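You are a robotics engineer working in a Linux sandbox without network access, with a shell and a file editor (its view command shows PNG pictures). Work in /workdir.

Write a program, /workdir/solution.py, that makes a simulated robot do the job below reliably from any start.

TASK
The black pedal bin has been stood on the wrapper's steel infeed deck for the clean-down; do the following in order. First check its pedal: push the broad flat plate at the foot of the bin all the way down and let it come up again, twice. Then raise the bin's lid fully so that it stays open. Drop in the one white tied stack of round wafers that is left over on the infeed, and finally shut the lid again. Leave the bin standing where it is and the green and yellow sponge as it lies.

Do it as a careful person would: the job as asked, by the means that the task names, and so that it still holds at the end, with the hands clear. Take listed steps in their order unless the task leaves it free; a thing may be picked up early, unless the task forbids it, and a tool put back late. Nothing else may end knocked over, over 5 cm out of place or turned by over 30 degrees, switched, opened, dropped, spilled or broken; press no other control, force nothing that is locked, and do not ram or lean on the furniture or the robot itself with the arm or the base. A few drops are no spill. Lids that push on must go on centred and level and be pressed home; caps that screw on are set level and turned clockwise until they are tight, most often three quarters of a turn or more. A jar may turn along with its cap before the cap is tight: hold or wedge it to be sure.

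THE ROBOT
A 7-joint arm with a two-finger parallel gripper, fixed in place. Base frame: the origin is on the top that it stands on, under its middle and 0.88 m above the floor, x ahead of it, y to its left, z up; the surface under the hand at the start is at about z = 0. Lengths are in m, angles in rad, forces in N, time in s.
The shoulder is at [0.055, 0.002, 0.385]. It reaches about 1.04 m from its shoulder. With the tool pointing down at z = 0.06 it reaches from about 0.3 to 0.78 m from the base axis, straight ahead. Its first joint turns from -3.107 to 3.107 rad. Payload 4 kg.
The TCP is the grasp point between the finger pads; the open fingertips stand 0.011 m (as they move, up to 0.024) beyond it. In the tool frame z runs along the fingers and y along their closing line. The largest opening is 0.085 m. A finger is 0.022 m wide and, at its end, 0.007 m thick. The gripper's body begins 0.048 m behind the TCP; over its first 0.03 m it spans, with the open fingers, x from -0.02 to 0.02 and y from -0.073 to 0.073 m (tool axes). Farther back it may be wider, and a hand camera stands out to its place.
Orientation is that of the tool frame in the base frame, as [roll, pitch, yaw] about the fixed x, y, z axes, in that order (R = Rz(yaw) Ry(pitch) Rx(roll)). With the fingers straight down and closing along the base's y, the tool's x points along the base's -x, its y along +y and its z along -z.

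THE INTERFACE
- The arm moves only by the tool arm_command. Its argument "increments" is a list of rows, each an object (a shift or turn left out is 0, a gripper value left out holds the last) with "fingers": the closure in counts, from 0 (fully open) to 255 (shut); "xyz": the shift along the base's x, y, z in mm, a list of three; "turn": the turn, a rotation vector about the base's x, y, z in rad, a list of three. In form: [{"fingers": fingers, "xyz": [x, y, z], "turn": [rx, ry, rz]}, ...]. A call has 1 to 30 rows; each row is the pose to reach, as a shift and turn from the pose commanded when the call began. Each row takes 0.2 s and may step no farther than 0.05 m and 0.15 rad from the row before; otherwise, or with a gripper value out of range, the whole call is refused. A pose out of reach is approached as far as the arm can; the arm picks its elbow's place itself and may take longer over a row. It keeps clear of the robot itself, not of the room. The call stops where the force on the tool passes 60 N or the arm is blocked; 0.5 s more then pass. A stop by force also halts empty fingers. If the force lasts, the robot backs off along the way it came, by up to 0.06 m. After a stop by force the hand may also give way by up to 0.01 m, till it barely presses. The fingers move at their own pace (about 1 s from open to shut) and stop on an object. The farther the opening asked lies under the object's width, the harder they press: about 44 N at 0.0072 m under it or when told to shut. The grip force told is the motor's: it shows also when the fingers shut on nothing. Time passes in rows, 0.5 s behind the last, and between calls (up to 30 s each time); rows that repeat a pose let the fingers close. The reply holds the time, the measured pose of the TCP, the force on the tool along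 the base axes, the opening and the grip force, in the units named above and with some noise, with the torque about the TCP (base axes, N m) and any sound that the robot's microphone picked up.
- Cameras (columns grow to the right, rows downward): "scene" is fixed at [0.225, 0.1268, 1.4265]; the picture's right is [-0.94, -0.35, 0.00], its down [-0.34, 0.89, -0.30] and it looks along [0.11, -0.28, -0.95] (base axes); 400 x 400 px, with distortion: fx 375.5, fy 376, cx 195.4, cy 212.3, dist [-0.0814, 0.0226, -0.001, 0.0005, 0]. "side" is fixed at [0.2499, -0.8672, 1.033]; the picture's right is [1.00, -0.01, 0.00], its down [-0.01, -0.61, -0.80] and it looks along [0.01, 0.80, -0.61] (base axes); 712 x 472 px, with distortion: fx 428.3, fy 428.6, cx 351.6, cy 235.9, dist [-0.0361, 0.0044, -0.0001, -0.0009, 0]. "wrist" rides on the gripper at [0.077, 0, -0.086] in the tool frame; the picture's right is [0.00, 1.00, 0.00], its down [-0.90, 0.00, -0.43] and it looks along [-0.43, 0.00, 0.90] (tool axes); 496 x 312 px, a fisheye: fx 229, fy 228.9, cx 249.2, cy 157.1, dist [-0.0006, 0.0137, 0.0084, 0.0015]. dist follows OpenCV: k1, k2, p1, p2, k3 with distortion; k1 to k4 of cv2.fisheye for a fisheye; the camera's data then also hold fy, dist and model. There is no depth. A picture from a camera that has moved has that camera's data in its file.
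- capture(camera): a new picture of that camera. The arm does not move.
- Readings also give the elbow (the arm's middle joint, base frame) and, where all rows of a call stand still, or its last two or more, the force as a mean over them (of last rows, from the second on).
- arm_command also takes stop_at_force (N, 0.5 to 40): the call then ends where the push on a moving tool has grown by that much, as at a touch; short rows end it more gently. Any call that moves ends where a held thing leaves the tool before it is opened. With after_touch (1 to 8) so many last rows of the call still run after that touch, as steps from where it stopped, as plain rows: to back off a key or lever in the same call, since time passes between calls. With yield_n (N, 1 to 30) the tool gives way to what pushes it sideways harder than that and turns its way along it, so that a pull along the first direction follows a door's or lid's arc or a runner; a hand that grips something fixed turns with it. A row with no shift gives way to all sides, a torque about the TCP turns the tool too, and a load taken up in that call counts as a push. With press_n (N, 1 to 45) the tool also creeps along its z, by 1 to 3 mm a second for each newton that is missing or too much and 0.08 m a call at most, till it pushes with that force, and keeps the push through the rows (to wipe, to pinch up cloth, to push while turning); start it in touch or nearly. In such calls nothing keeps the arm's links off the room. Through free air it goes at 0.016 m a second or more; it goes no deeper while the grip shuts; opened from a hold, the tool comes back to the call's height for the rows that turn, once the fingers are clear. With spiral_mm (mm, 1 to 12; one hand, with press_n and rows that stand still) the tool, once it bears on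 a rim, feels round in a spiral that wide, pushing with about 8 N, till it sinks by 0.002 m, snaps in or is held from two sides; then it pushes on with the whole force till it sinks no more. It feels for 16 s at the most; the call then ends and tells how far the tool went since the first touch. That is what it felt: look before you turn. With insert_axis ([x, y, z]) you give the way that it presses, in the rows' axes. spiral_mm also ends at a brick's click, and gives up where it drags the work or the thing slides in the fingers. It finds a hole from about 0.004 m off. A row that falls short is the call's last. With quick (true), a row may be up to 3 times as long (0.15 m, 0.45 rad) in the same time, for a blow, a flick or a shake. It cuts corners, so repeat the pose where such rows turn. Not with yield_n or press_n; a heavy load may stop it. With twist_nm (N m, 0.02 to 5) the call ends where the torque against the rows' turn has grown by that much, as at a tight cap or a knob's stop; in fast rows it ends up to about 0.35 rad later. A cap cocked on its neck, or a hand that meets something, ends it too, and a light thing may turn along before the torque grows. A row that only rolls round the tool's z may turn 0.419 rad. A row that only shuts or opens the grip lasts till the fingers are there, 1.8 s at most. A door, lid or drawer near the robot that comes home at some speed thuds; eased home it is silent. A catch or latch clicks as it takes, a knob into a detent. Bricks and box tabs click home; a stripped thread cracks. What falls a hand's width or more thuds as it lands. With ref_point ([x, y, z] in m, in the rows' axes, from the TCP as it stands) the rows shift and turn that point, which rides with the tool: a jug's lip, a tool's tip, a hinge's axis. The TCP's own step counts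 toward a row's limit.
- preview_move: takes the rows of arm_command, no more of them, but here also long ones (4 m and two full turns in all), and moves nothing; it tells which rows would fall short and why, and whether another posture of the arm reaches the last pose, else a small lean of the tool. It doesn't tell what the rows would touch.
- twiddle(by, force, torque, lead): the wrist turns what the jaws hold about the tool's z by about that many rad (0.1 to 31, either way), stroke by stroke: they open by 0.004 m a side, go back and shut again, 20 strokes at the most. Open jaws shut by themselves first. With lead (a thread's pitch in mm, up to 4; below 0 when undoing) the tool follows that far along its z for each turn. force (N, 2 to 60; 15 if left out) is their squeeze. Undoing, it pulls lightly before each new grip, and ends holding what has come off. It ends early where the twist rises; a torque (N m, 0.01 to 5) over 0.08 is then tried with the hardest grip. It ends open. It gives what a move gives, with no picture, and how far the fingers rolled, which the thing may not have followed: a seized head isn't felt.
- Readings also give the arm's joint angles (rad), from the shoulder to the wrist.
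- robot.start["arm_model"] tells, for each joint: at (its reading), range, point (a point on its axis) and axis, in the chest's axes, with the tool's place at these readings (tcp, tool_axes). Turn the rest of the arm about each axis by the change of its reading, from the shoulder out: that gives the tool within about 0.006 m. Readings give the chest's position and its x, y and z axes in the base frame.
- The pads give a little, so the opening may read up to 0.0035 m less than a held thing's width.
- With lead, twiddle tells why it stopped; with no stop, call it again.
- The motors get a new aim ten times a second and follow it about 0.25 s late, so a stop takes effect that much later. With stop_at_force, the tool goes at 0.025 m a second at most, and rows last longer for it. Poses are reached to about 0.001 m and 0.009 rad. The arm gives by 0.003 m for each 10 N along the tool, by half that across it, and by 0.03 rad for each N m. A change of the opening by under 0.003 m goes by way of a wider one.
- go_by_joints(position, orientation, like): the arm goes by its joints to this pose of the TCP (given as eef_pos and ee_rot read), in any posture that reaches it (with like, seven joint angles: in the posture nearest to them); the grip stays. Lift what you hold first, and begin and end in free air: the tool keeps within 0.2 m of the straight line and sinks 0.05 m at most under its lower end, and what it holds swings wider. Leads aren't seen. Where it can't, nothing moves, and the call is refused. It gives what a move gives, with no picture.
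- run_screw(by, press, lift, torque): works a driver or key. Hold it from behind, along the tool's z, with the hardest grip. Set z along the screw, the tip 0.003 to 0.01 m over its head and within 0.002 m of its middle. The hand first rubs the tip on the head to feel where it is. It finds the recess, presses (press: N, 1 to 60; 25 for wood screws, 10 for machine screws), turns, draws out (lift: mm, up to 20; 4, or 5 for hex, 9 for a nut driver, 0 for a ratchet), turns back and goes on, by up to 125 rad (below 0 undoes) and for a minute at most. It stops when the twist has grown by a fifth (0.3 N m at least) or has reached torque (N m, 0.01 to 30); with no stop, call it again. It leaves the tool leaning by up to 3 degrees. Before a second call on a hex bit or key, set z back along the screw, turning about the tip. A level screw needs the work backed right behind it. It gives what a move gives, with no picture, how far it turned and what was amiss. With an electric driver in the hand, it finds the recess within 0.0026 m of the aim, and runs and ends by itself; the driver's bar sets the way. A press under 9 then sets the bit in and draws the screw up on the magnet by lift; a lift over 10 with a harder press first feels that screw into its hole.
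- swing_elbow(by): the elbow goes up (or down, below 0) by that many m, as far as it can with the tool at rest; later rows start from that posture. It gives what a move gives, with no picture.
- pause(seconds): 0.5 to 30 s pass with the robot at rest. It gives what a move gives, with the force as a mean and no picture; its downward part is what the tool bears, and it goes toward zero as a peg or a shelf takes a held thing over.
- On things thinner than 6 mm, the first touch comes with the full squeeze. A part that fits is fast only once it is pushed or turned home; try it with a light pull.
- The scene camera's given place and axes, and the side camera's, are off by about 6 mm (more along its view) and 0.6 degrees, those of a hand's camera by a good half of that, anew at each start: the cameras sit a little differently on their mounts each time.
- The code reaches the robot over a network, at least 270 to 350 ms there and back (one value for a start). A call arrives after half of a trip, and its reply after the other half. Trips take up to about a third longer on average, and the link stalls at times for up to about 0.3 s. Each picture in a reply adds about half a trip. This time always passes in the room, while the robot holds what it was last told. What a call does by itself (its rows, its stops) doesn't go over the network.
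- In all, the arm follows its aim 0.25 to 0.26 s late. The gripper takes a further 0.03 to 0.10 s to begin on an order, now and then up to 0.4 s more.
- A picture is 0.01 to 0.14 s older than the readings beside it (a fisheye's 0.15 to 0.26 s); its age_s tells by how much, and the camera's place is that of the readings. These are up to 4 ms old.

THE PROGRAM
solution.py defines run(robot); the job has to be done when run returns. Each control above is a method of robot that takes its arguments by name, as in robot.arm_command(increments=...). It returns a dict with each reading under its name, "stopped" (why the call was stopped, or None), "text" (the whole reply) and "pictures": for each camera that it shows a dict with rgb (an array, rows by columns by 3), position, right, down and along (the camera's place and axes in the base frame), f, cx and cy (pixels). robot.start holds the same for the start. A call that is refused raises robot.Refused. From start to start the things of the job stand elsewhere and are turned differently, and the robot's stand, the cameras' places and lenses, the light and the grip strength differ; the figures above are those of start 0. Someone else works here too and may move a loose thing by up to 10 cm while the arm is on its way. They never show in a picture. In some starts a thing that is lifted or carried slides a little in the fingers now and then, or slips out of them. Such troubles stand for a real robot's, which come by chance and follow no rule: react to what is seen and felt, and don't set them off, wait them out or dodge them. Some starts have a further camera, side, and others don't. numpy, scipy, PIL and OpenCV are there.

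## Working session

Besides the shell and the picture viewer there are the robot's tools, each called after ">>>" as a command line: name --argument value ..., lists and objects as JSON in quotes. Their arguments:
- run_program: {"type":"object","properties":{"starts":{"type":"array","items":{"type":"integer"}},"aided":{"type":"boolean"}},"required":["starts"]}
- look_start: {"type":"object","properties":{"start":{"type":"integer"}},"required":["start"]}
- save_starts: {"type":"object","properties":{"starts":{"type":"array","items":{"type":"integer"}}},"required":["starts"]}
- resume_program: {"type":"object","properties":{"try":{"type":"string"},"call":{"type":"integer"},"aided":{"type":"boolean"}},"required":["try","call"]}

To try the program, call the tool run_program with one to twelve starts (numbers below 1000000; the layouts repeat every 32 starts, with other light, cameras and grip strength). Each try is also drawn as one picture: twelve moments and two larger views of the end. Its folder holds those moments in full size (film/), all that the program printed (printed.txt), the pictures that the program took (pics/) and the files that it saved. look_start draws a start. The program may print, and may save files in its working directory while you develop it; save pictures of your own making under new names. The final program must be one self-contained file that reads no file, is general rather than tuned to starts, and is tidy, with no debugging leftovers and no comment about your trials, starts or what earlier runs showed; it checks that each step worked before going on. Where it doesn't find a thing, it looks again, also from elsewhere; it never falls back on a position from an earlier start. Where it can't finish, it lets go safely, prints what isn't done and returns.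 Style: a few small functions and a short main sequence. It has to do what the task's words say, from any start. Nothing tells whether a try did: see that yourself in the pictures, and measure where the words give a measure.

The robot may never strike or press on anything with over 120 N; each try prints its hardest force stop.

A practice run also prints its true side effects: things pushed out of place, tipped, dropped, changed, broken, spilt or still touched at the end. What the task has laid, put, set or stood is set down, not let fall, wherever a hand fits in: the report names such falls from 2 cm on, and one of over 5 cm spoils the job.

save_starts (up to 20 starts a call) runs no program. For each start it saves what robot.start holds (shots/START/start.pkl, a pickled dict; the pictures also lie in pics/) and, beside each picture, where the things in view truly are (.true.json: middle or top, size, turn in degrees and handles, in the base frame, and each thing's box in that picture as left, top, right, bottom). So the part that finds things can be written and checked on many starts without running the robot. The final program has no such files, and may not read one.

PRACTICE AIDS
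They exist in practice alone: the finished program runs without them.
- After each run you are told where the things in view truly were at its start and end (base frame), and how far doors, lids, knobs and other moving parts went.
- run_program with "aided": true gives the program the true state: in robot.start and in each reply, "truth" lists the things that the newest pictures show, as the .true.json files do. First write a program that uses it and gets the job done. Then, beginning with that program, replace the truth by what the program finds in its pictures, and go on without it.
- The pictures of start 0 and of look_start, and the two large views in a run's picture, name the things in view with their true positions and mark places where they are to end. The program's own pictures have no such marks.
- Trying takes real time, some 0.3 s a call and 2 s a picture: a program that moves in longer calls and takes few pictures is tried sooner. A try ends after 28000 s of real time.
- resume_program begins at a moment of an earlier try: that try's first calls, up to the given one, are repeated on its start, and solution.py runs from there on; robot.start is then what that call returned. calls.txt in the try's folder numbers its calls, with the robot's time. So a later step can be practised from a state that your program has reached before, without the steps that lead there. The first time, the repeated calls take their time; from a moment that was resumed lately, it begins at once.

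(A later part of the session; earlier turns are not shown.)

View /workdir/pics/m_scene_0.png

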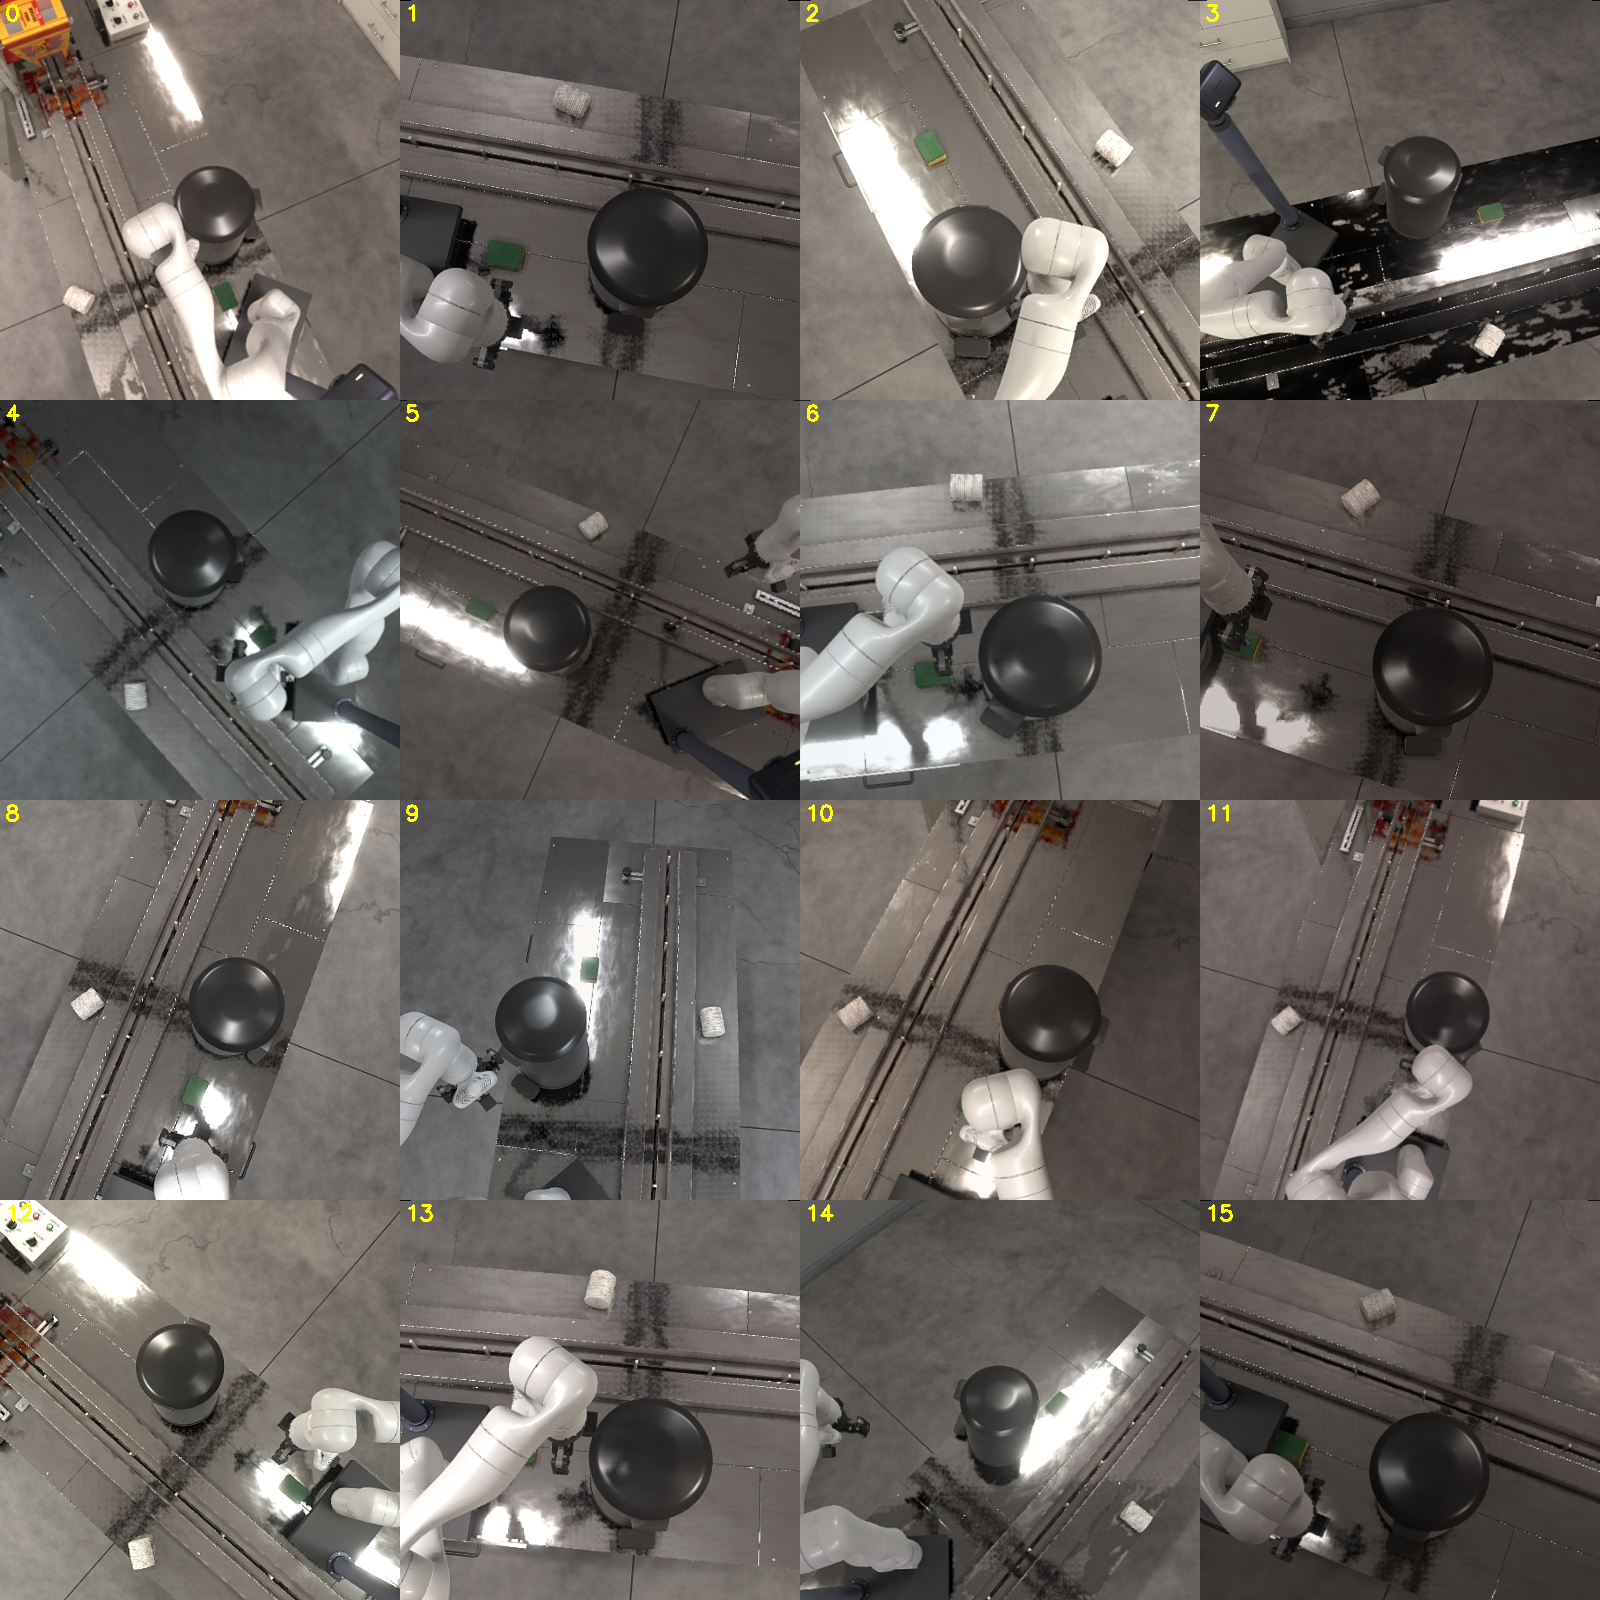

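View /workdir/pics/m_side_0.png

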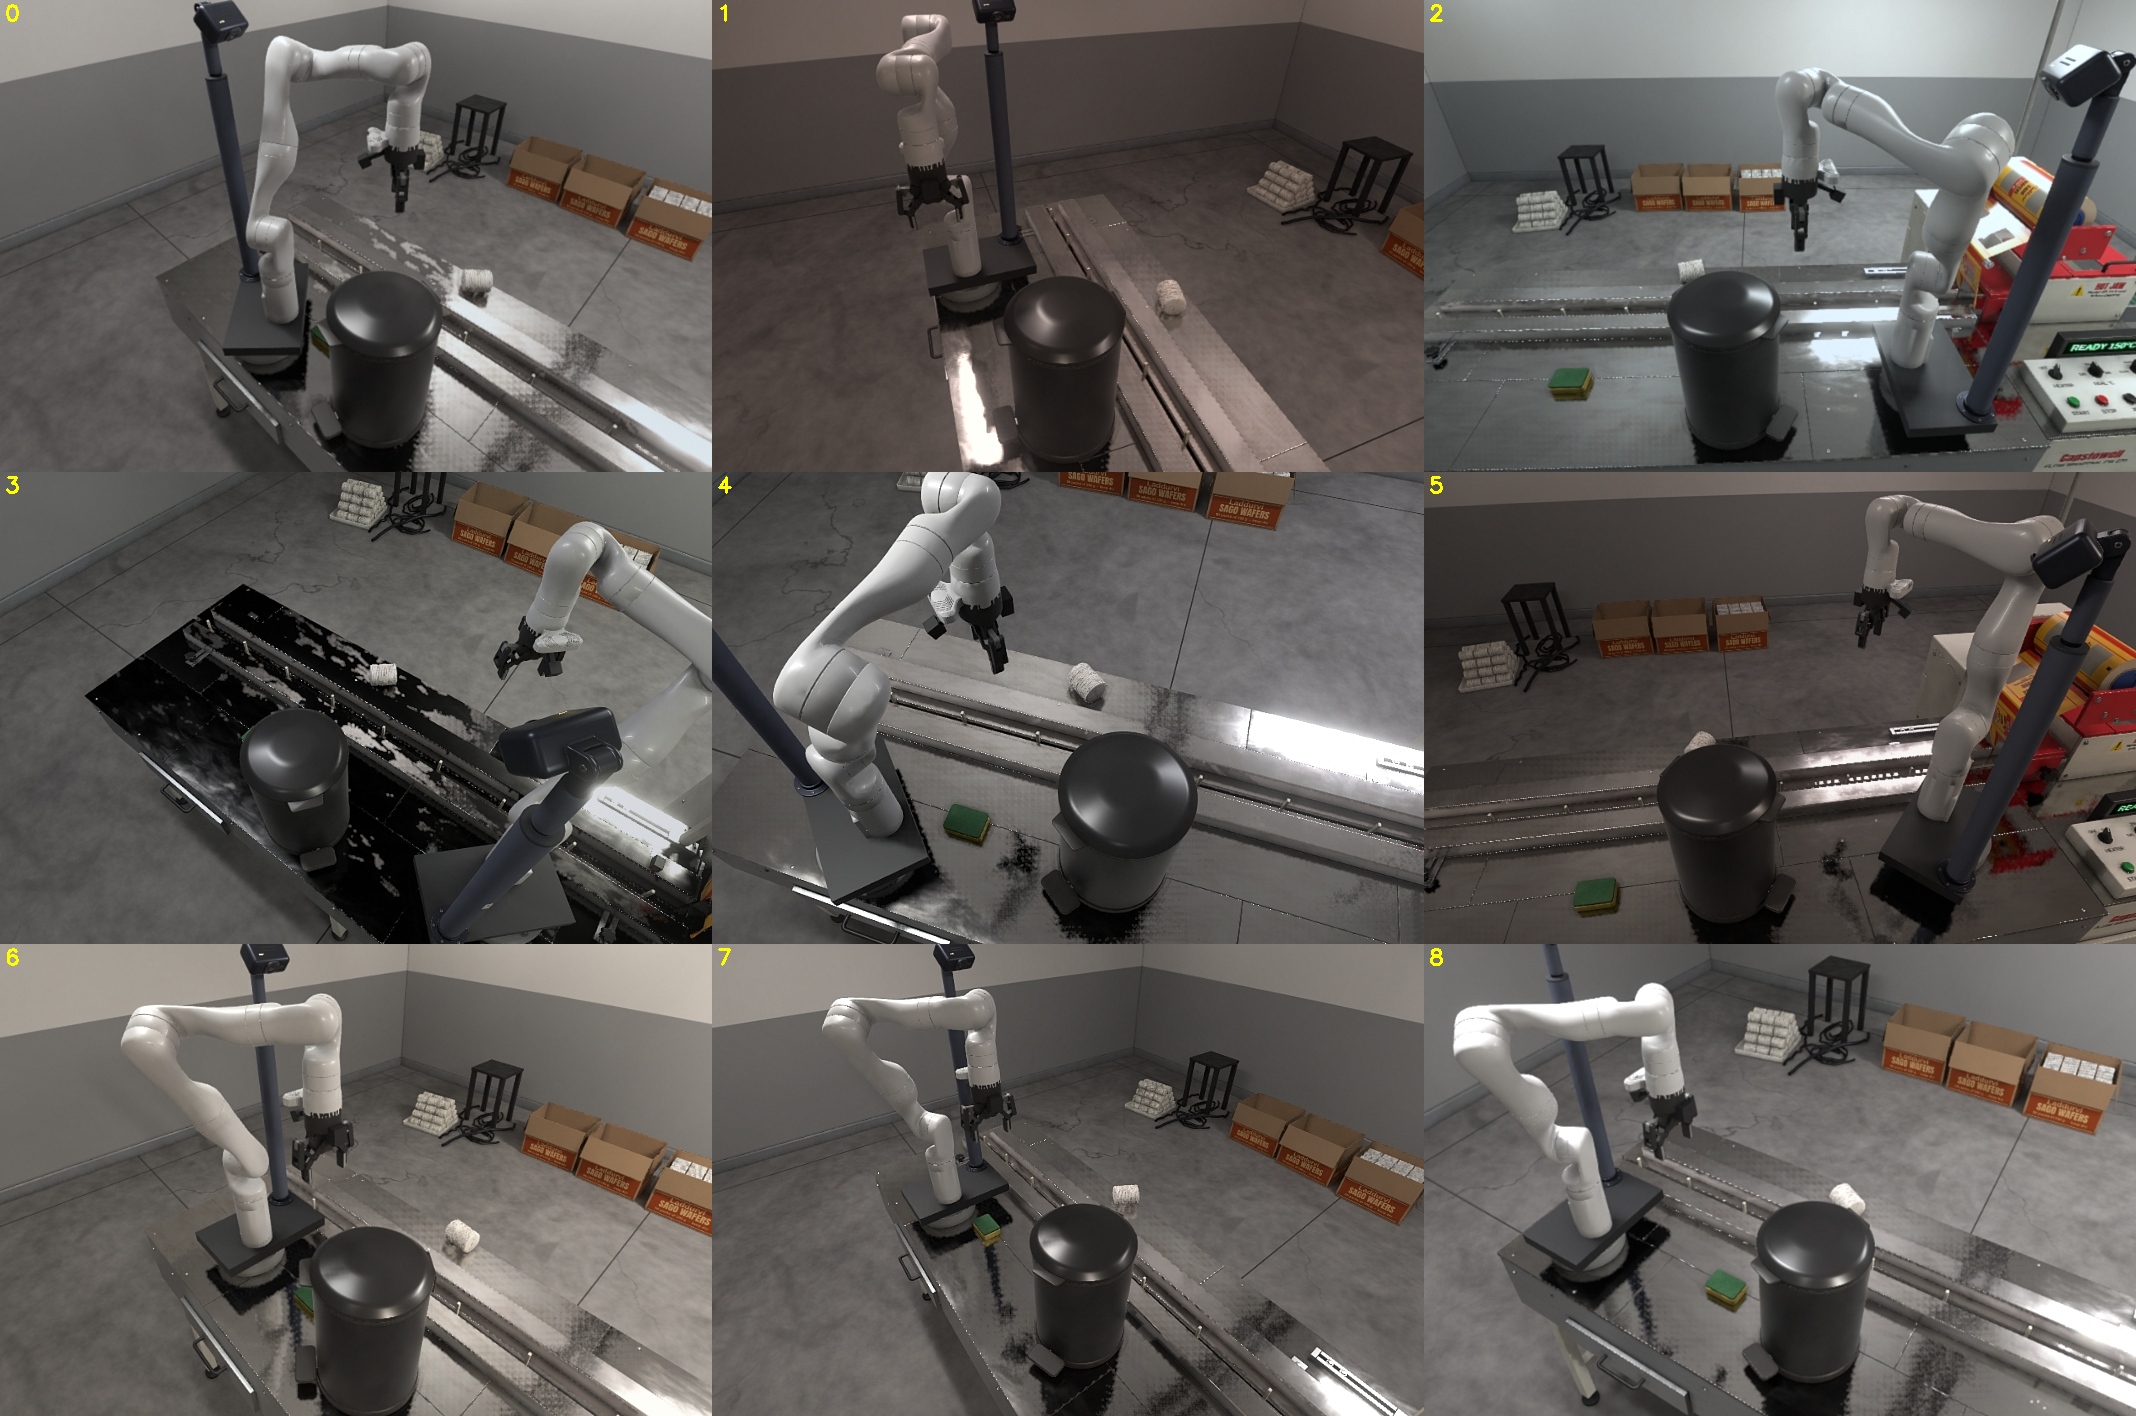

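```bash
cd /workdir; cat > crop.py <<'E'
import pickle,cv2,numpy as np,sys,json
def load(i): return pickle.load(open(f'shots/{i}/start.pkl','rb'))
ims=[]
for i in [2,3,4,5,7,8,9,21]:
    im=load(i)['pictures']['side']['rgb'][...,::-1]
    th={t['name']:t for t in json.load(open(f'shots/{i}/pics/000_side.true.json'))['things']}
    b=th['pedal bin']['box']; cx,cy=(b[0]+b[2])//2,(b[1]+b[3])//2
    c=cv2.getRectSubPix(im,(190,230),(cx,cy-5))
    c=(255*(c/255.)**0.55).astype(np.uint8)
    ims.append(cv2.resize(c,None,fx=2.5,fy=2.5,interpolation=cv2.INTER_CUBIC))
cv2.imwrite('pics/c.png',np.vstack([np.hstack(ims[:4]),np.hstack(ims[4:])]))
E
python3 crop.py
```

```text
(no output)
```

View /workdir/pics/c.png

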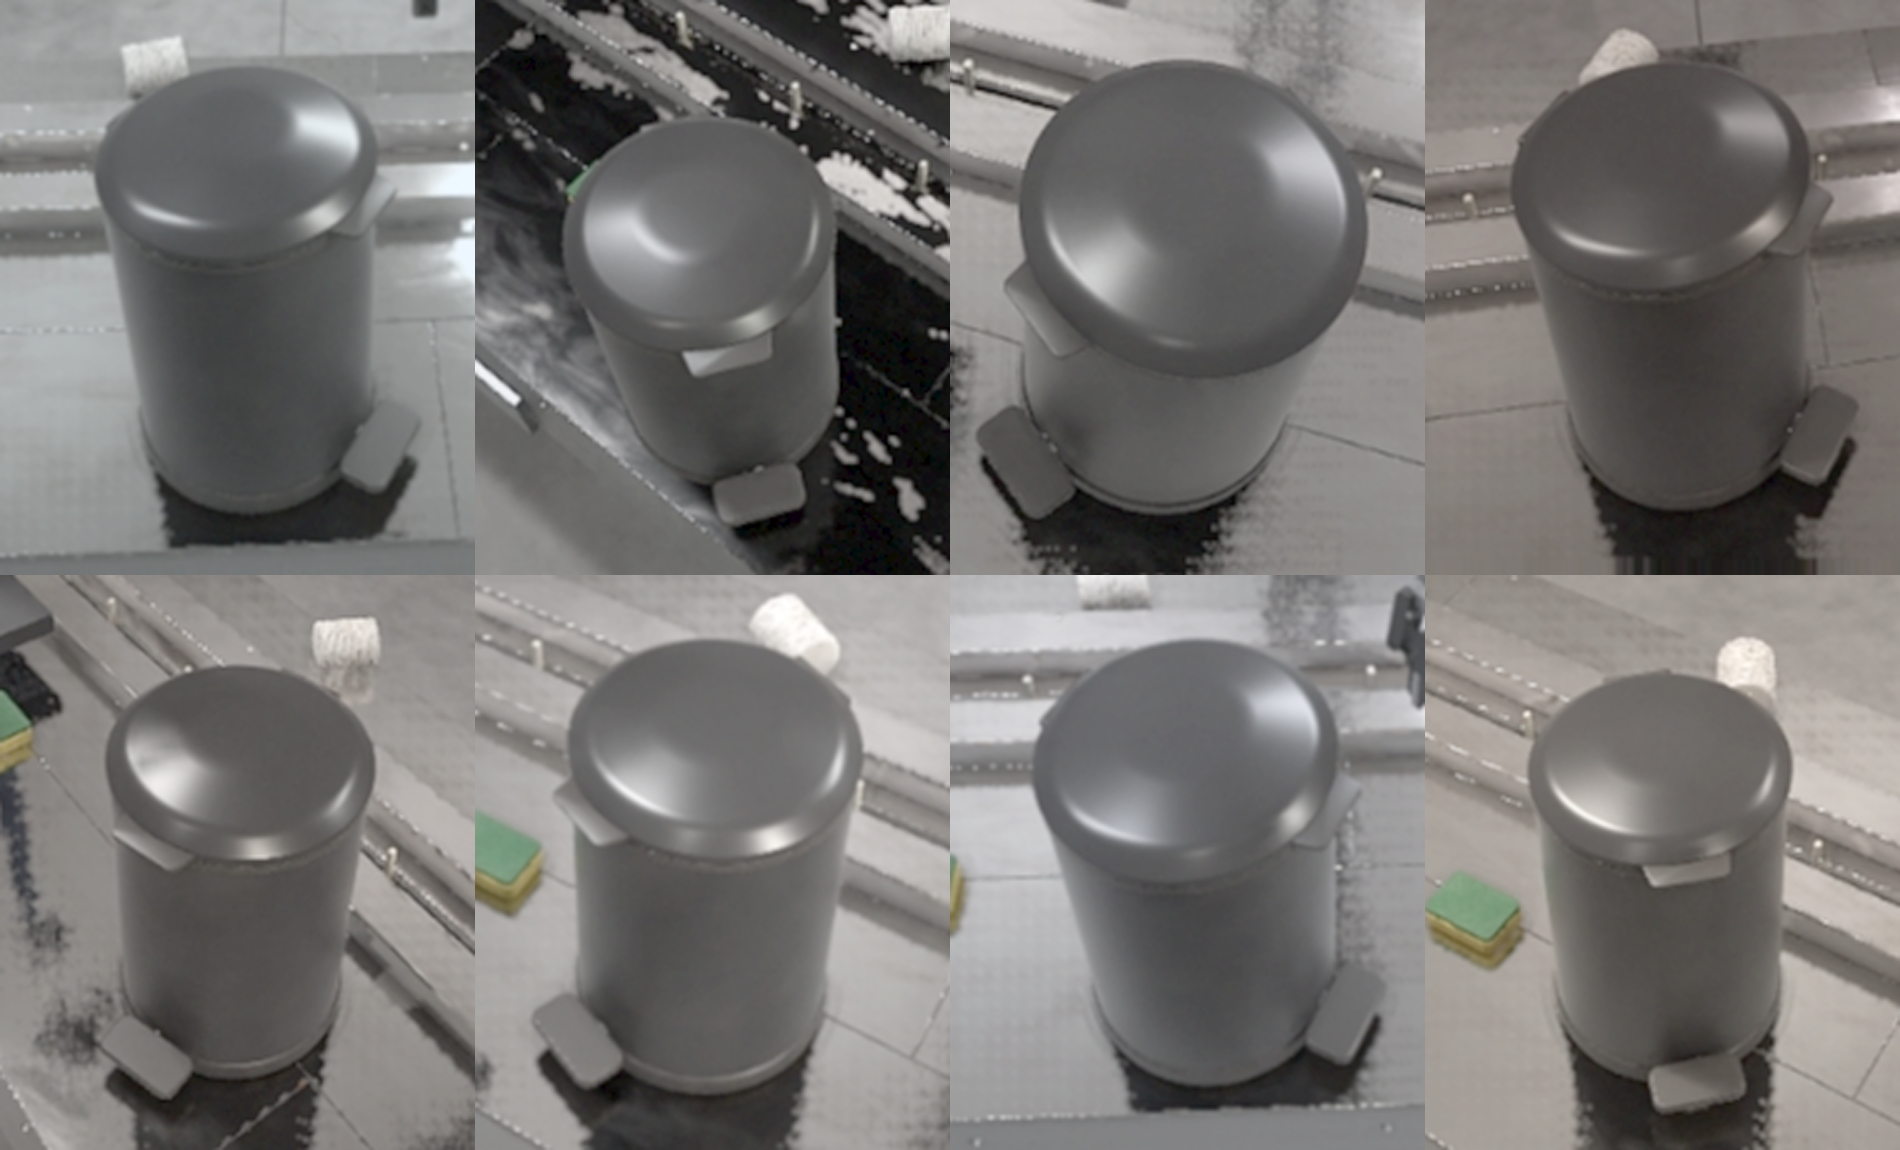

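```bash
cd /workdir; mkdir -p dev; cat > dev/base.py <<'E'
import numpy as np, cv2, pickle, time
from scipy.spatial.transform import Rotation as Rot, Slerp
UP=np.array([0,0,1.])
def unit(v):
    v=np.asarray(v,float); return v/np.linalg.norm(v)
def frame(z,x=None,y=None):
    z=unit(z)
    if x is not None:
        x=np.asarray(x,float); x=unit(x-z*(x@z)); y=np.cross(z,x)
    else:
        y=np.asarray(y,float); y=unit(y-z*(y@z)); x=np.cross(y,z)
    return np.column_stack([x,y,z])
class Arm:
    def __init__(s,robot):
        s.r=robot; s.last=robot.start; s.truth={}; s.note(robot.start); s.log=[]
    def note(s,rep):
        if 'eef_pos' in rep: s.last=rep
        tr=rep.get('truth') or []
        if isinstance(tr,dict): tr=tr.get('things',[])
        for t in tr: s.truth[t['name']]=t
        return rep
    @property
    def p(s): return np.array(s.last['eef_pos'])
    @property
    def R(s): return Rot.from_euler('xyz',s.last['ee_rot']).as_matrix()
    def rows(s,poses,step=0.04,turn=0.12):
        p0,R0=s.p,s.R; pa,Ra=p0,R0; out=[]
        for p,R in poses:
            w=Rot.from_matrix(R@Ra.T).as_rotvec()
            n=max(1,int(np.ceil(max(np.linalg.norm(p-pa)/step,np.linalg.norm(w)/turn))))
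            for k in range(1,n+1): out.append((pa+(p-pa)*k/n,Rot.from_rotvec(w*k/n).as_matrix()@Ra))
            pa,Ra=np.array(p,float),R
        return out
    def go(s,poses,fingers=None,step=0.04,turn=0.12,tag='',**kw):
        rows=s.rows(poses,step,turn)
        for i in range(0,len(rows),30):
            p0,R0=s.p,s.R
            inc=[dict(xyz=((p-p0)*1000).tolist(),turn=Rot.from_matrix(R@R0.T).as_rotvec().tolist(),**({} if fingers is None else {'fingers':fingers})) for p,R in rows[i:i+30]]
            rep=s.note(s.r.arm_command(increments=inc,**kw))
            s.show(tag,rep)
            if rep['stopped']: break
        return rep
    def show(s,tag,rep):
        print(tag,'t',rep['t'],'p',rep['eef_pos'],'F',rep['ft_force'],'gap',rep['finger_gap'],rep['grasp_force'],'q',rep['joint angles'],'el',rep['elbow'],'stop',rep['stopped'],{k:v for k,v in rep.items() if 'sound' in k or 'hear' in k}, list(rep.get('pictures',{})),{n:s.truth[n].get('now') for n in s.truth if 'now' in s.truth[n]})
    def cap(s,cam):
        rep=s.note(s.r.capture(camera=cam)); return rep['pictures'][cam]
    def grip(s,f):
        rep=s.note(s.r.arm_command(increments=[dict(fingers=f)])); s.show('grip',rep); return rep
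def binframe(a):
    t=a.truth; c=np.array(t['pedal bin']['centre']); c[2]=0
    u=np.array(t['pedal']['centre'])-np.array(t['pedal']['pivot']); u[2]=0; u=unit(u)
    return c,u,np.cross(UP,u)
E
cat > dev/e1.py <<'E'
def run(robot):
    a=Arm(robot)
    print(robot.start.keys())
    cam=robot.start['pictures']['side']
    al,rt,dn=cam['along'],cam['right'],cam['down']
    tcp=cam['position']+0.5*al+0.14*rt*1
    print(tcp)
    z=rt
    R=frame(z,x=-dn)
    Rd=frame(-UP,x=[-1,0,0])
    a.go([(np.array([0.45,-0.2,0.7]),Rd)])
    rep=a.go([(tcp,R)]); print(rep['text']); print(rep.keys())
    a.cap('side'); a.grip(255); a.cap('side'); a.cap('wrist')
    a.go([(tcp,frame(z,x=-al))]); a.cap('side'); a.grip(128); a.cap('side'); a.grip(0); a.cap('side')
    c,u,v=binframe(a)
    a.go([(np.array([0.4,-0.2,0.7]),Rd)])
    a.go([(c+0.1*u+UP*0.5,frame(-UP,x=u))]); a.cap('wrist')
    rep=a.r.preview_move(increments=[dict(xyz=[900,0,0])]); print(rep)
E
cat dev/base.py dev/e1.py > solution.py
```

```text
(no output)
```

>>> run_program --starts '[4]' --aided true

```text
start 4: the program ran to its end; ended at 32 s after 16 calls; force stops 0; side effects: none; picture: runs/003_start4/film.png
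truly, at the start (base frame, m): pedal middle [0.348, -0.311, 0.039], turned to -0.0 degrees (shut 0.0, open 6.0); pedal bin lid middle [0.495, -0.289, 0.363], turned to -0.0 degrees (shut 0.0, open 94.0); long tied wafer stack middle [0.678, 0.168, 0.037], turned 98.0 degrees; pedal bin middle [0.496, -0.288, 0.173], turned -81.0 degrees
truly, at the end (base frame, m): pedal middle [0.348, -0.311, 0.039], turned to -0.0 degrees (shut 0.0, open 6.0); pedal bin lid middle [0.495, -0.289, 0.363], turned to -0.0 degrees (shut 0.0, open 94.0); long tied wafer stack middle [0.678, 0.168, 0.037], turned 98.0 degrees; pedal bin middle [0.496, -0.288, 0.173], turned -81.0 degrees
truly, parts that move: pedal turns from 0 (shut) to 6 (open) degrees: -0 at the start, -0 to -0 on the way, -0 at the end; pedal bin lid turns from 0 (shut) to 94 (open) degrees: -0 at the start, -0 to -0 on the way, -0 at the end
, 'torque', 'finger_gap', 'grasp_force', 'joint angles', 'elbow', "joints allow a turn about the tool's z of", 'chest position', 'chest axes', 'truth', 'pictures'])
grip t 10.8 p [0.451, -0.4252, 0.8136] F [0.5, 0.0, -0.8] gap 0.0 30.2 q [0.559, -0.407, 1.215, 1.592, -0.658, 0.232, 1.998] el [-0.073, -0.0946, 0.7751] stop None {} [] {'pedal': -0.0, 'pedal bin lid': -0.0}
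 t 15.6 p [0.4492, -0.4265, 0.8127] F [-0.2, -1.0, -0.2] gap 0.0 30.3 q [0.339, -0.23, 1.251, 1.592, -1.239, 0.442, 0.845] el [-0.0222, -0.0369, 0.792] stop None {} [] {'pedal': -0.0, 'pedal bin lid': -0.0}
grip t 17.8 p [0.449, -0.4263, 0.813] F [-0.2, -0.3, -0.2] gap 0.0424 0.1 q [0.34, -0.232, 1.251, 1.593, -1.239, 0.442, 0.848] el [-0.0208, -0.0394, 0.7966] stop None {} [] {'pedal': -0.0, 'pedal bin lid': -0.0}
grip t 20.0 p [0.4489, -0.4263, 0.8131] F [-0.4, 0.2, 0.4] gap 0.0851 0.1 q [0.34, -0.234, 1.251, 1.593, -1.239, 0.442, 0.848] el [-0.0208, -0.0394, 0.7966] stop None {} [] {'pedal': -0.0, 'pedal bin lid': -0.0}
 t 29.2 p [0.4107, -0.2505, 0.7252] F [0.5, -0.7, 0.0] gap 0.0851 0.1 q [-0.089, 0.314, 0.733, 0.501, 0.002, 2.053, -2.019] el [0.195, -0.0179, 0.7855] stop None {} [] {'pedal': -0.0, 'pedal bin lid': -0.0}
 t 31.4 p [0.3971, -0.3027, 0.499] F [-0.5, -0.7, -0.2] gap 0.0851 0.0 q [-0.288, 0.377, 0.728, 1.166, -0.25, 1.684, -2.04] el [0.2123, -0.0523, 0.771] stop None {} [] {'pedal': -0.0, 'pedal bin lid': -0.0}
{'stopped': None, 'text': 'would fall short: row 1 (row 1: joint 6 at its end (1 is at the shoulder); short by 0.729 m and 0.0 rad; no clear posture reaches the last pose from here)', 'would fall short': 'row 1 (row 1: joint 6 at its end (1 is at the shoulder); short by 0.729 m and 0.0 rad; no clear posture reaches the last pose from here)', 'truth': [{'name': 'pedal', 'centre': [0.348, -0.311, 0.039], 'handles': [[0.345, -0.311, 0.044]], 'moves': 'turns', 'axis': [0.15, -0.99, 0.0], 'pivot': [0.59, -0.274, 0.036], 'now': -0.0, 'shut_open': [0.0, 6.0]}, {'name': 'pedal bin lid', 'centre': [0.495, -0.289, 0.363], 'handles': [[0.361, -0.309, 0.351]], 'moves': 'turns', 'axis': [-0.15, 0.99, 0.0], 'pivot': [0.62, -0.27, 0.349], 'now': -0.0, 'shut_open':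 [0.0, 94.0]}, {'name': 'long tied wafer stack', 'centre': [0.678, 0.168, 0.037], 'size': [0.088, 0.074, 0.074], 'yaw': 98.0, 'tilt': 0, 'foot_top_z': [0.0, 0.074]}, {'name': 'pedal bin', 'centre': [0.496, -0.288, 0.173], 'size': [0.25, 0.25, 0.345], 'yaw': -81.0, 'tilt': 0, 'foot_top_z': [0.0, 0.345]}], 'pictures': {}}
```

```bash
cd /workdir; ls -R runs/003_start4 | head -60; cat runs/003_start4/printed.txt | cut -c1-400 | head -30; cat runs/003_start4/calls.txt | cut -c1-200
```

```text
runs/003_start4:
calls.txt
film
film.png
pics
printed.txt
solution.py

runs/003_start4/film:
00_0s.png
01_0s.png
02_8s.png
03_8s.png
04_8s.png
05_16s.png
06_16s.png
07_29s.png
08_29s.png
09_29s.png
10_32s.png
11_32s.png

runs/003_start4/pics:
000_scene.json
000_scene.png
000_side.json
000_side.png
000_wrist.json
000_wrist.png
004_side.json
004_side.png
006_side.json
006_side.png
007_wrist.json
007_wrist.png
010_side.json
010_side.png
012_side.json
012_side.png
014_side.json
014_side.png
018_wrist.json
018_wrist.png
dict_keys(['stopped', 'text', 't', 'eef_pos', 'ee_rot', 'ft_force', 'torque', 'finger_gap', 'grasp_force', 'joint angles', 'elbow', 'chest position', 'chest axes', 'truth', 'pictures', 'arm_model'])
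[ 0.449572 -0.425354  0.81355 ]
 t 2.2 p [0.4189, -0.1156, 0.6201] F [-0.6, -0.3, -0.8] gap 0.0851 0.1 q [1.993, -0.408, 1.667, 0.969, 0.473, 2.049, 3.06] el [0.1361, -0.1414, 0.7716] stop None {} [] {'pedal': -0.0, 'pedal bin lid': -0.0}
 t 8.1 p [0.4513, -0.4252, 0.8136] F [0.4, -0.1, -0.2] gap 0.0851 0.1 q [0.559, -0.405, 1.215, 1.592, -0.658, 0.232, 1.998] el [-0.0712, -0.0929, 0.7769] stop None {} [] {'pedal': -0.0, 'pedal bin lid': -0.0}
t: 8.1
eef_pos: [0.4513, -0.4252, 0.8136]
ee_rot: [1.571, -0.602, 1.094]
ft_force: [0.4, -0.1, -0.2]
torque: [0.01, -0.02, -0.01]
finger_gap: 0.0851
grasp_force: 0.1
joint angles: [0.559, -0.405, 1.215, 1.592, -0.658, 0.232, 1.998]
elbow: [-0.0712, -0.0929, 0.7769]
joints allow a turn about the tool's z of: [5.411, -2.618]
chest position: [-0.0001, 0.0, 0.3847]
chest axes: [[1.0, 0.0, 0.0], [0.0, 1.0, 0.0], [0.0, 0.0, 1.0]]
dict_keys(['stopped', 'text', 't', 'eef_pos', 'ee_rot', 'ft_force', 'torque', 'finger_gap', 'grasp_force', 'joint angles', 'elbow', "joints allow a turn about the tool's z of", 'chest position', 'chest axes', 'truth', 'pictures'])
grip t 10.8 p [0.451, -0.4252, 0.8136] F [0.5, 0.0, -0.8] gap 0.0 30.2 q [0.559, -0.407, 1.215, 1.592, -0.658, 0.232, 1.998] el [-0.073, -0.0946, 0.7751] stop None {} [] {'pedal': -0.0, 'pedal bin lid': -0.0}
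 t 15.6 p [0.4492, -0.4265, 0.8127] F [-0.2, -1.0, -0.2] gap 0.0 30.3 q [0.339, -0.23, 1.251, 1.592, -1.239, 0.442, 0.845] el [-0.0222, -0.0369, 0.792] stop None {} [] {'pedal': -0.0, 'pedal bin lid': -0.0}
grip t 17.8 p [0.449, -0.4263, 0.813] F [-0.2, -0.3, -0.2] gap 0.0424 0.1 q [0.34, -0.232, 1.251, 1.593, -1.239, 0.442, 0.848] el [-0.0208, -0.0394, 0.7966] stop None {} [] {'pedal': -0.0, 'pedal bin lid': -0.0}
grip t 20.0 p [0.4489, -0.4263, 0.8131] F [-0.4, 0.2, 0.4] gap 0.0851 0.1 q [0.34, -0.234, 1.251, 1.593, -1.239, 0.442, 0.848] el [-0.0208, -0.0394, 0.7966] stop None {} [] {'pedal': -0.0, 'pedal bin lid': -0.0}
 t 29.2 p [0.4107, -0.2505, 0.7252] F [0.5, -0.7, 0.0] gap 0.0851 0.1 q [-0.089, 0.314, 0.733, 0.501, 0.002, 2.053, -2.019] el [0.195, -0.0179, 0.7855] stop None {} [] {'pedal': -0.0, 'pedal bin lid': -0.0}
 t 31.4 p [0.3971, -0.3027, 0.499] F [-0.5, -0.7, -0.2] gap 0.0851 0.0 q [-0.288, 0.377, 0.728, 1.166, -0.25, 1.684, -2.04] el [0.2123, -0.0523, 0.771] stop None {} [] {'pedal': -0.0, 'pedal bin lid': -0.0}
{'stopped': None, 'text': 'would fall short: row 1 (row 1: joint 6 at its end (1 is at the shoulder); short by 0.729 m and 0.0 rad; no clear posture reaches the last pose from here)', 'would fall short': 'row 1 (row 1: joint 6 at its end (1 is at the shoulder); short by 0.729 m and 0.0 rad; no clear posture reaches the last pose from here)', 'truth': [{'name': 'pedal', 'centre': [0.348, -0.311, 0.
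1 2.2 s arm_command
2 8.1 s arm_command
3 8.4 s capture
4 10.8 s arm_command
5 11.2 s capture
6 11.8 s capture
7 15.6 s arm_command
8 15.9 s capture
9 17.8 s arm_command
10 18.1 s capture
11 20.0 s arm_command
12 20.4 s capture
13 29.2 s arm_command
14 31.4 s arm_command
15 31.7 s capture
16 32.2 s preview_move
```

```bash
cd /workdir; cat > dev/camlib.py <<'E'
import numpy as np, cv2, json
def loadpic(path):
    d=json.load(open(path.replace('.png','.json')))
    d={k:(np.array(v) if isinstance(v,list) else v) for k,v in d.items()}
    d['rgb']=cv2.imread(path)[...,::-1].copy(); return d
def project(pic,P):
    D=np.asarray(P,float)-pic['position']
    x,y,z=D@pic['right'],D@pic['down'],D@pic['along']
    k=pic['dist']
    if pic['model']=='fisheye':
        r=np.hypot(x,y)+1e-12; t=np.arctan2(r,z); t2=t*t
        s=t*(1+t2*(k[0]+t2*(k[1]+t2*(k[2]+t2*k[3]))))/r; a,b=x*s,y*s
    else:
        x,y=x/z,y/z; r2=x*x+y*y; s=1+r2*(k[0]+r2*(k[1]+r2*k[4]))
        a=x*s+2*k[2]*x*y+k[3]*(r2+2*x*x); b=y*s+k[2]*(r2+2*y*y)+2*k[3]*x*y
    return np.stack([pic['cx']+pic['f']*a,pic['cy']+pic['fy']*b],-1)
E
cat > v1.py <<'E'
import sys; sys.path.insert(0,'dev')
from camlib import *; from base import *
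d='runs/003_start4/pics/'
out=[]
for n,tcp,kind in(('004',[0.4513,-0.4252,0.8136],0),('006',[0.451,-0.4252,0.8136],0),('010',[0.4492,-0.4265,0.8127],1),('014',[0.4489,-0.4263,0.8131],1)):
    p=loadpic(d+n+'_side.png'); al,rt,dn=p['along'],p['right'],p['down']
    im=cv2.resize((255*(p['rgb'][...,::-1]/255.)**0.6).astype(np.uint8),None,fx=2.5,fy=2.5,interpolation=cv2.INTER_CUBIC)
    for z in np.arange(-0.34,0.041,0.02):
        for x in np.arange(-0.12,0.121,0.02):
            q=(project(p,np.array(tcp)+z*rt-x*dn)+0.5)*2.5
            big=abs(z*10-round(z*10))<1e-3 or abs(x)<1e-6
            cv2.circle(im,tuple(int(t) for t in q),2,(0,0,255) if big else (0,255,255),-1)
    out.append(im[290:890,350:1300])
cv2.imwrite('pics/c.png',np.vstack([np.hstack(out[:2]),np.hstack(out[2:])]))
a=[cv2.resize(cv2.imread(d+n+'_wrist.png'),None,fx=2,fy=2,interpolation=cv2.INTER_CUBIC) for n in('007','018')]
cv2.imwrite('pics/d.png',np.hstack(a))
E
python3 v1.py
```

```text
(no output)
```

View /workdir/pics/c.png

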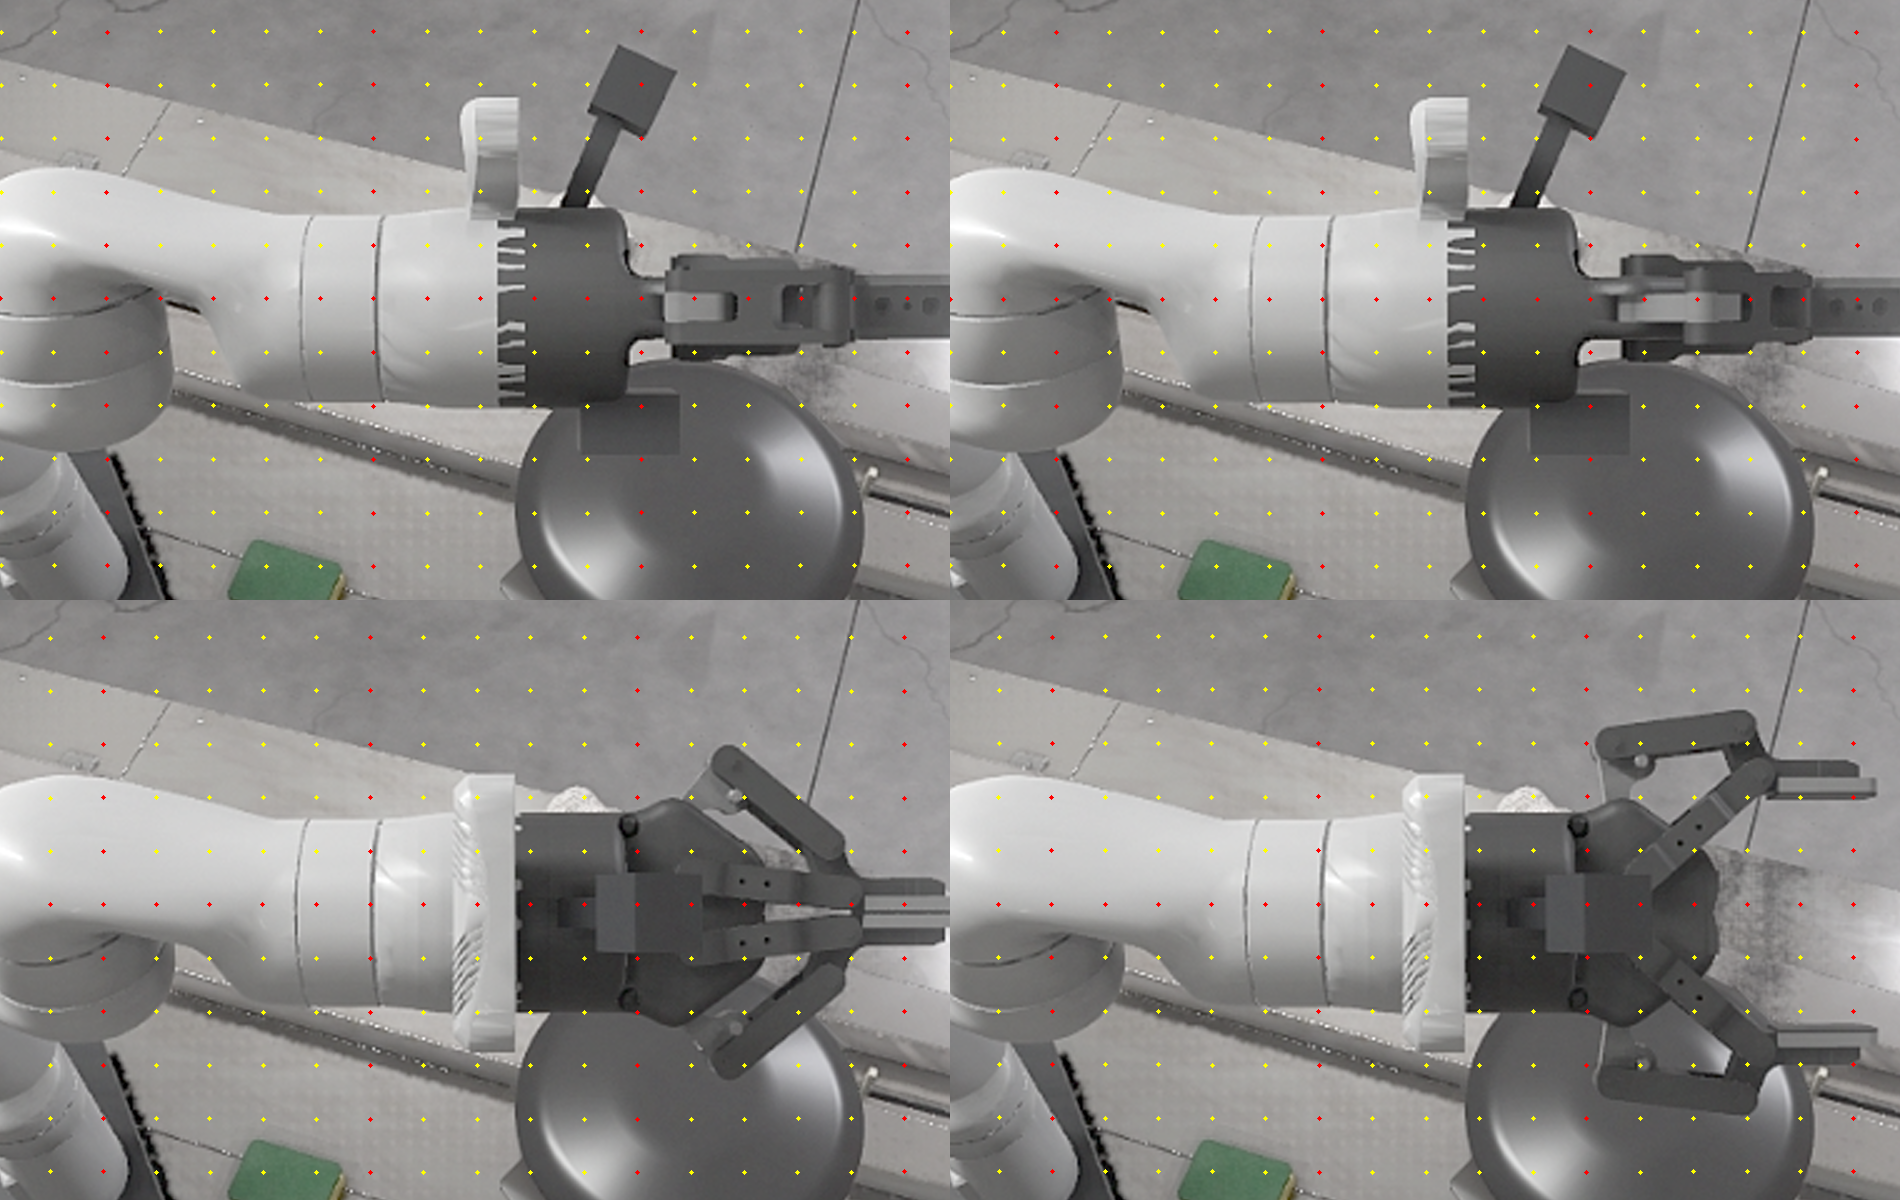

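View /workdir/pics/d.png

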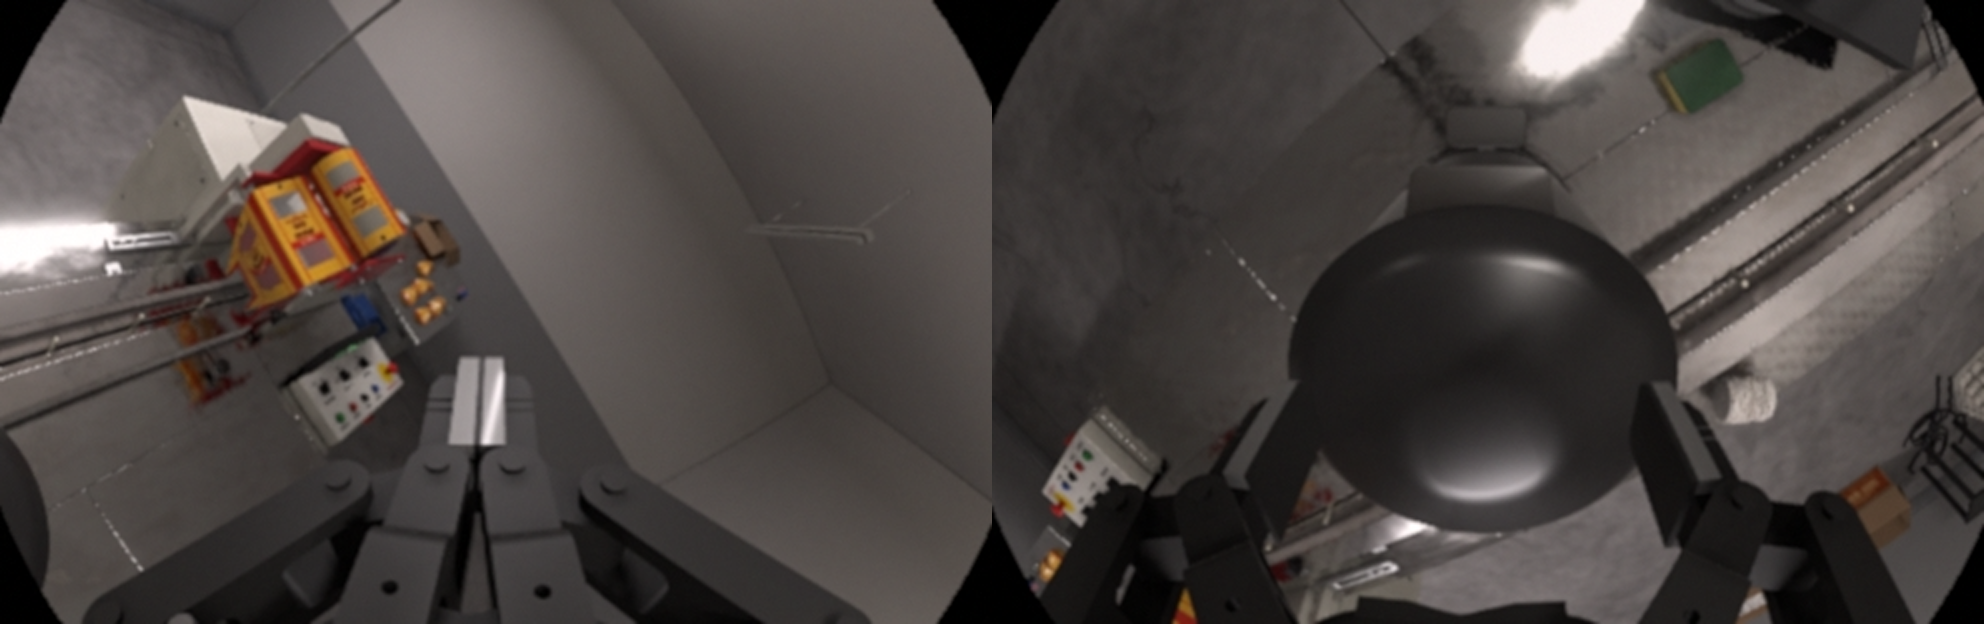

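```bash
cd /workdir; cat > dev/e2.py <<'E'
def run(robot):
    a=Arm(robot)
    c,u,v=binframe(a)
    t=np.radians(30)
    R=frame(-np.cos(t)*UP-np.sin(t)*u,x=u)
    tip=lambda P,R: P-0.024*R[:,2]
    from scipy.spatial.transform import Rotation
    P=c+0.155*u
    rep=a.note(robot.go_by_joints(position=(c+0.25*u+0.4*UP).tolist(),orientation=Rot.from_matrix(R).as_euler('xyz').tolist())); a.show('gj',rep); print(rep['text'])
    a.cap('wrist')
    a.go([(tip(P+0.15*UP+0.04*u,R),R)],fingers=255); a.cap('wrist'); a.cap('side')
    a.go([(tip(P+0.06*UP,R),R)],fingers=255); a.cap('wrist')
    rep=a.go([(tip(P+0.03*UP,R),R)],stop_at_force=2,step=0.005,tag='touch'); print(rep['text'])
    z=a.p[2]
    for k in range(1,14):
        p0=a.p
        rep=a.note(robot.arm_command(increments=[dict(xyz=[0,0,-3])]*3)); a.cap('side'); a.show('press',rep); print(a.truth['pedal']['now'],a.truth['pedal bin lid']['now'],a.truth['pedal bin'])
        if np.linalg.norm(rep['ft_force'])>45: break
    a.cap('wrist')
    rep=a.note(robot.arm_command(increments=[dict(xyz=[0,0,10*k]) for k in range(1,7)])); print(rep['text'])
    for k in range(6):
        a.cap('side'); print(a.last['t'],a.truth['pedal']['now'],a.truth['pedal bin lid']['now'],a.last['text'][-100:])
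E
cat dev/base.py dev/e2.py > solution.py
```

```text
(no output)
```

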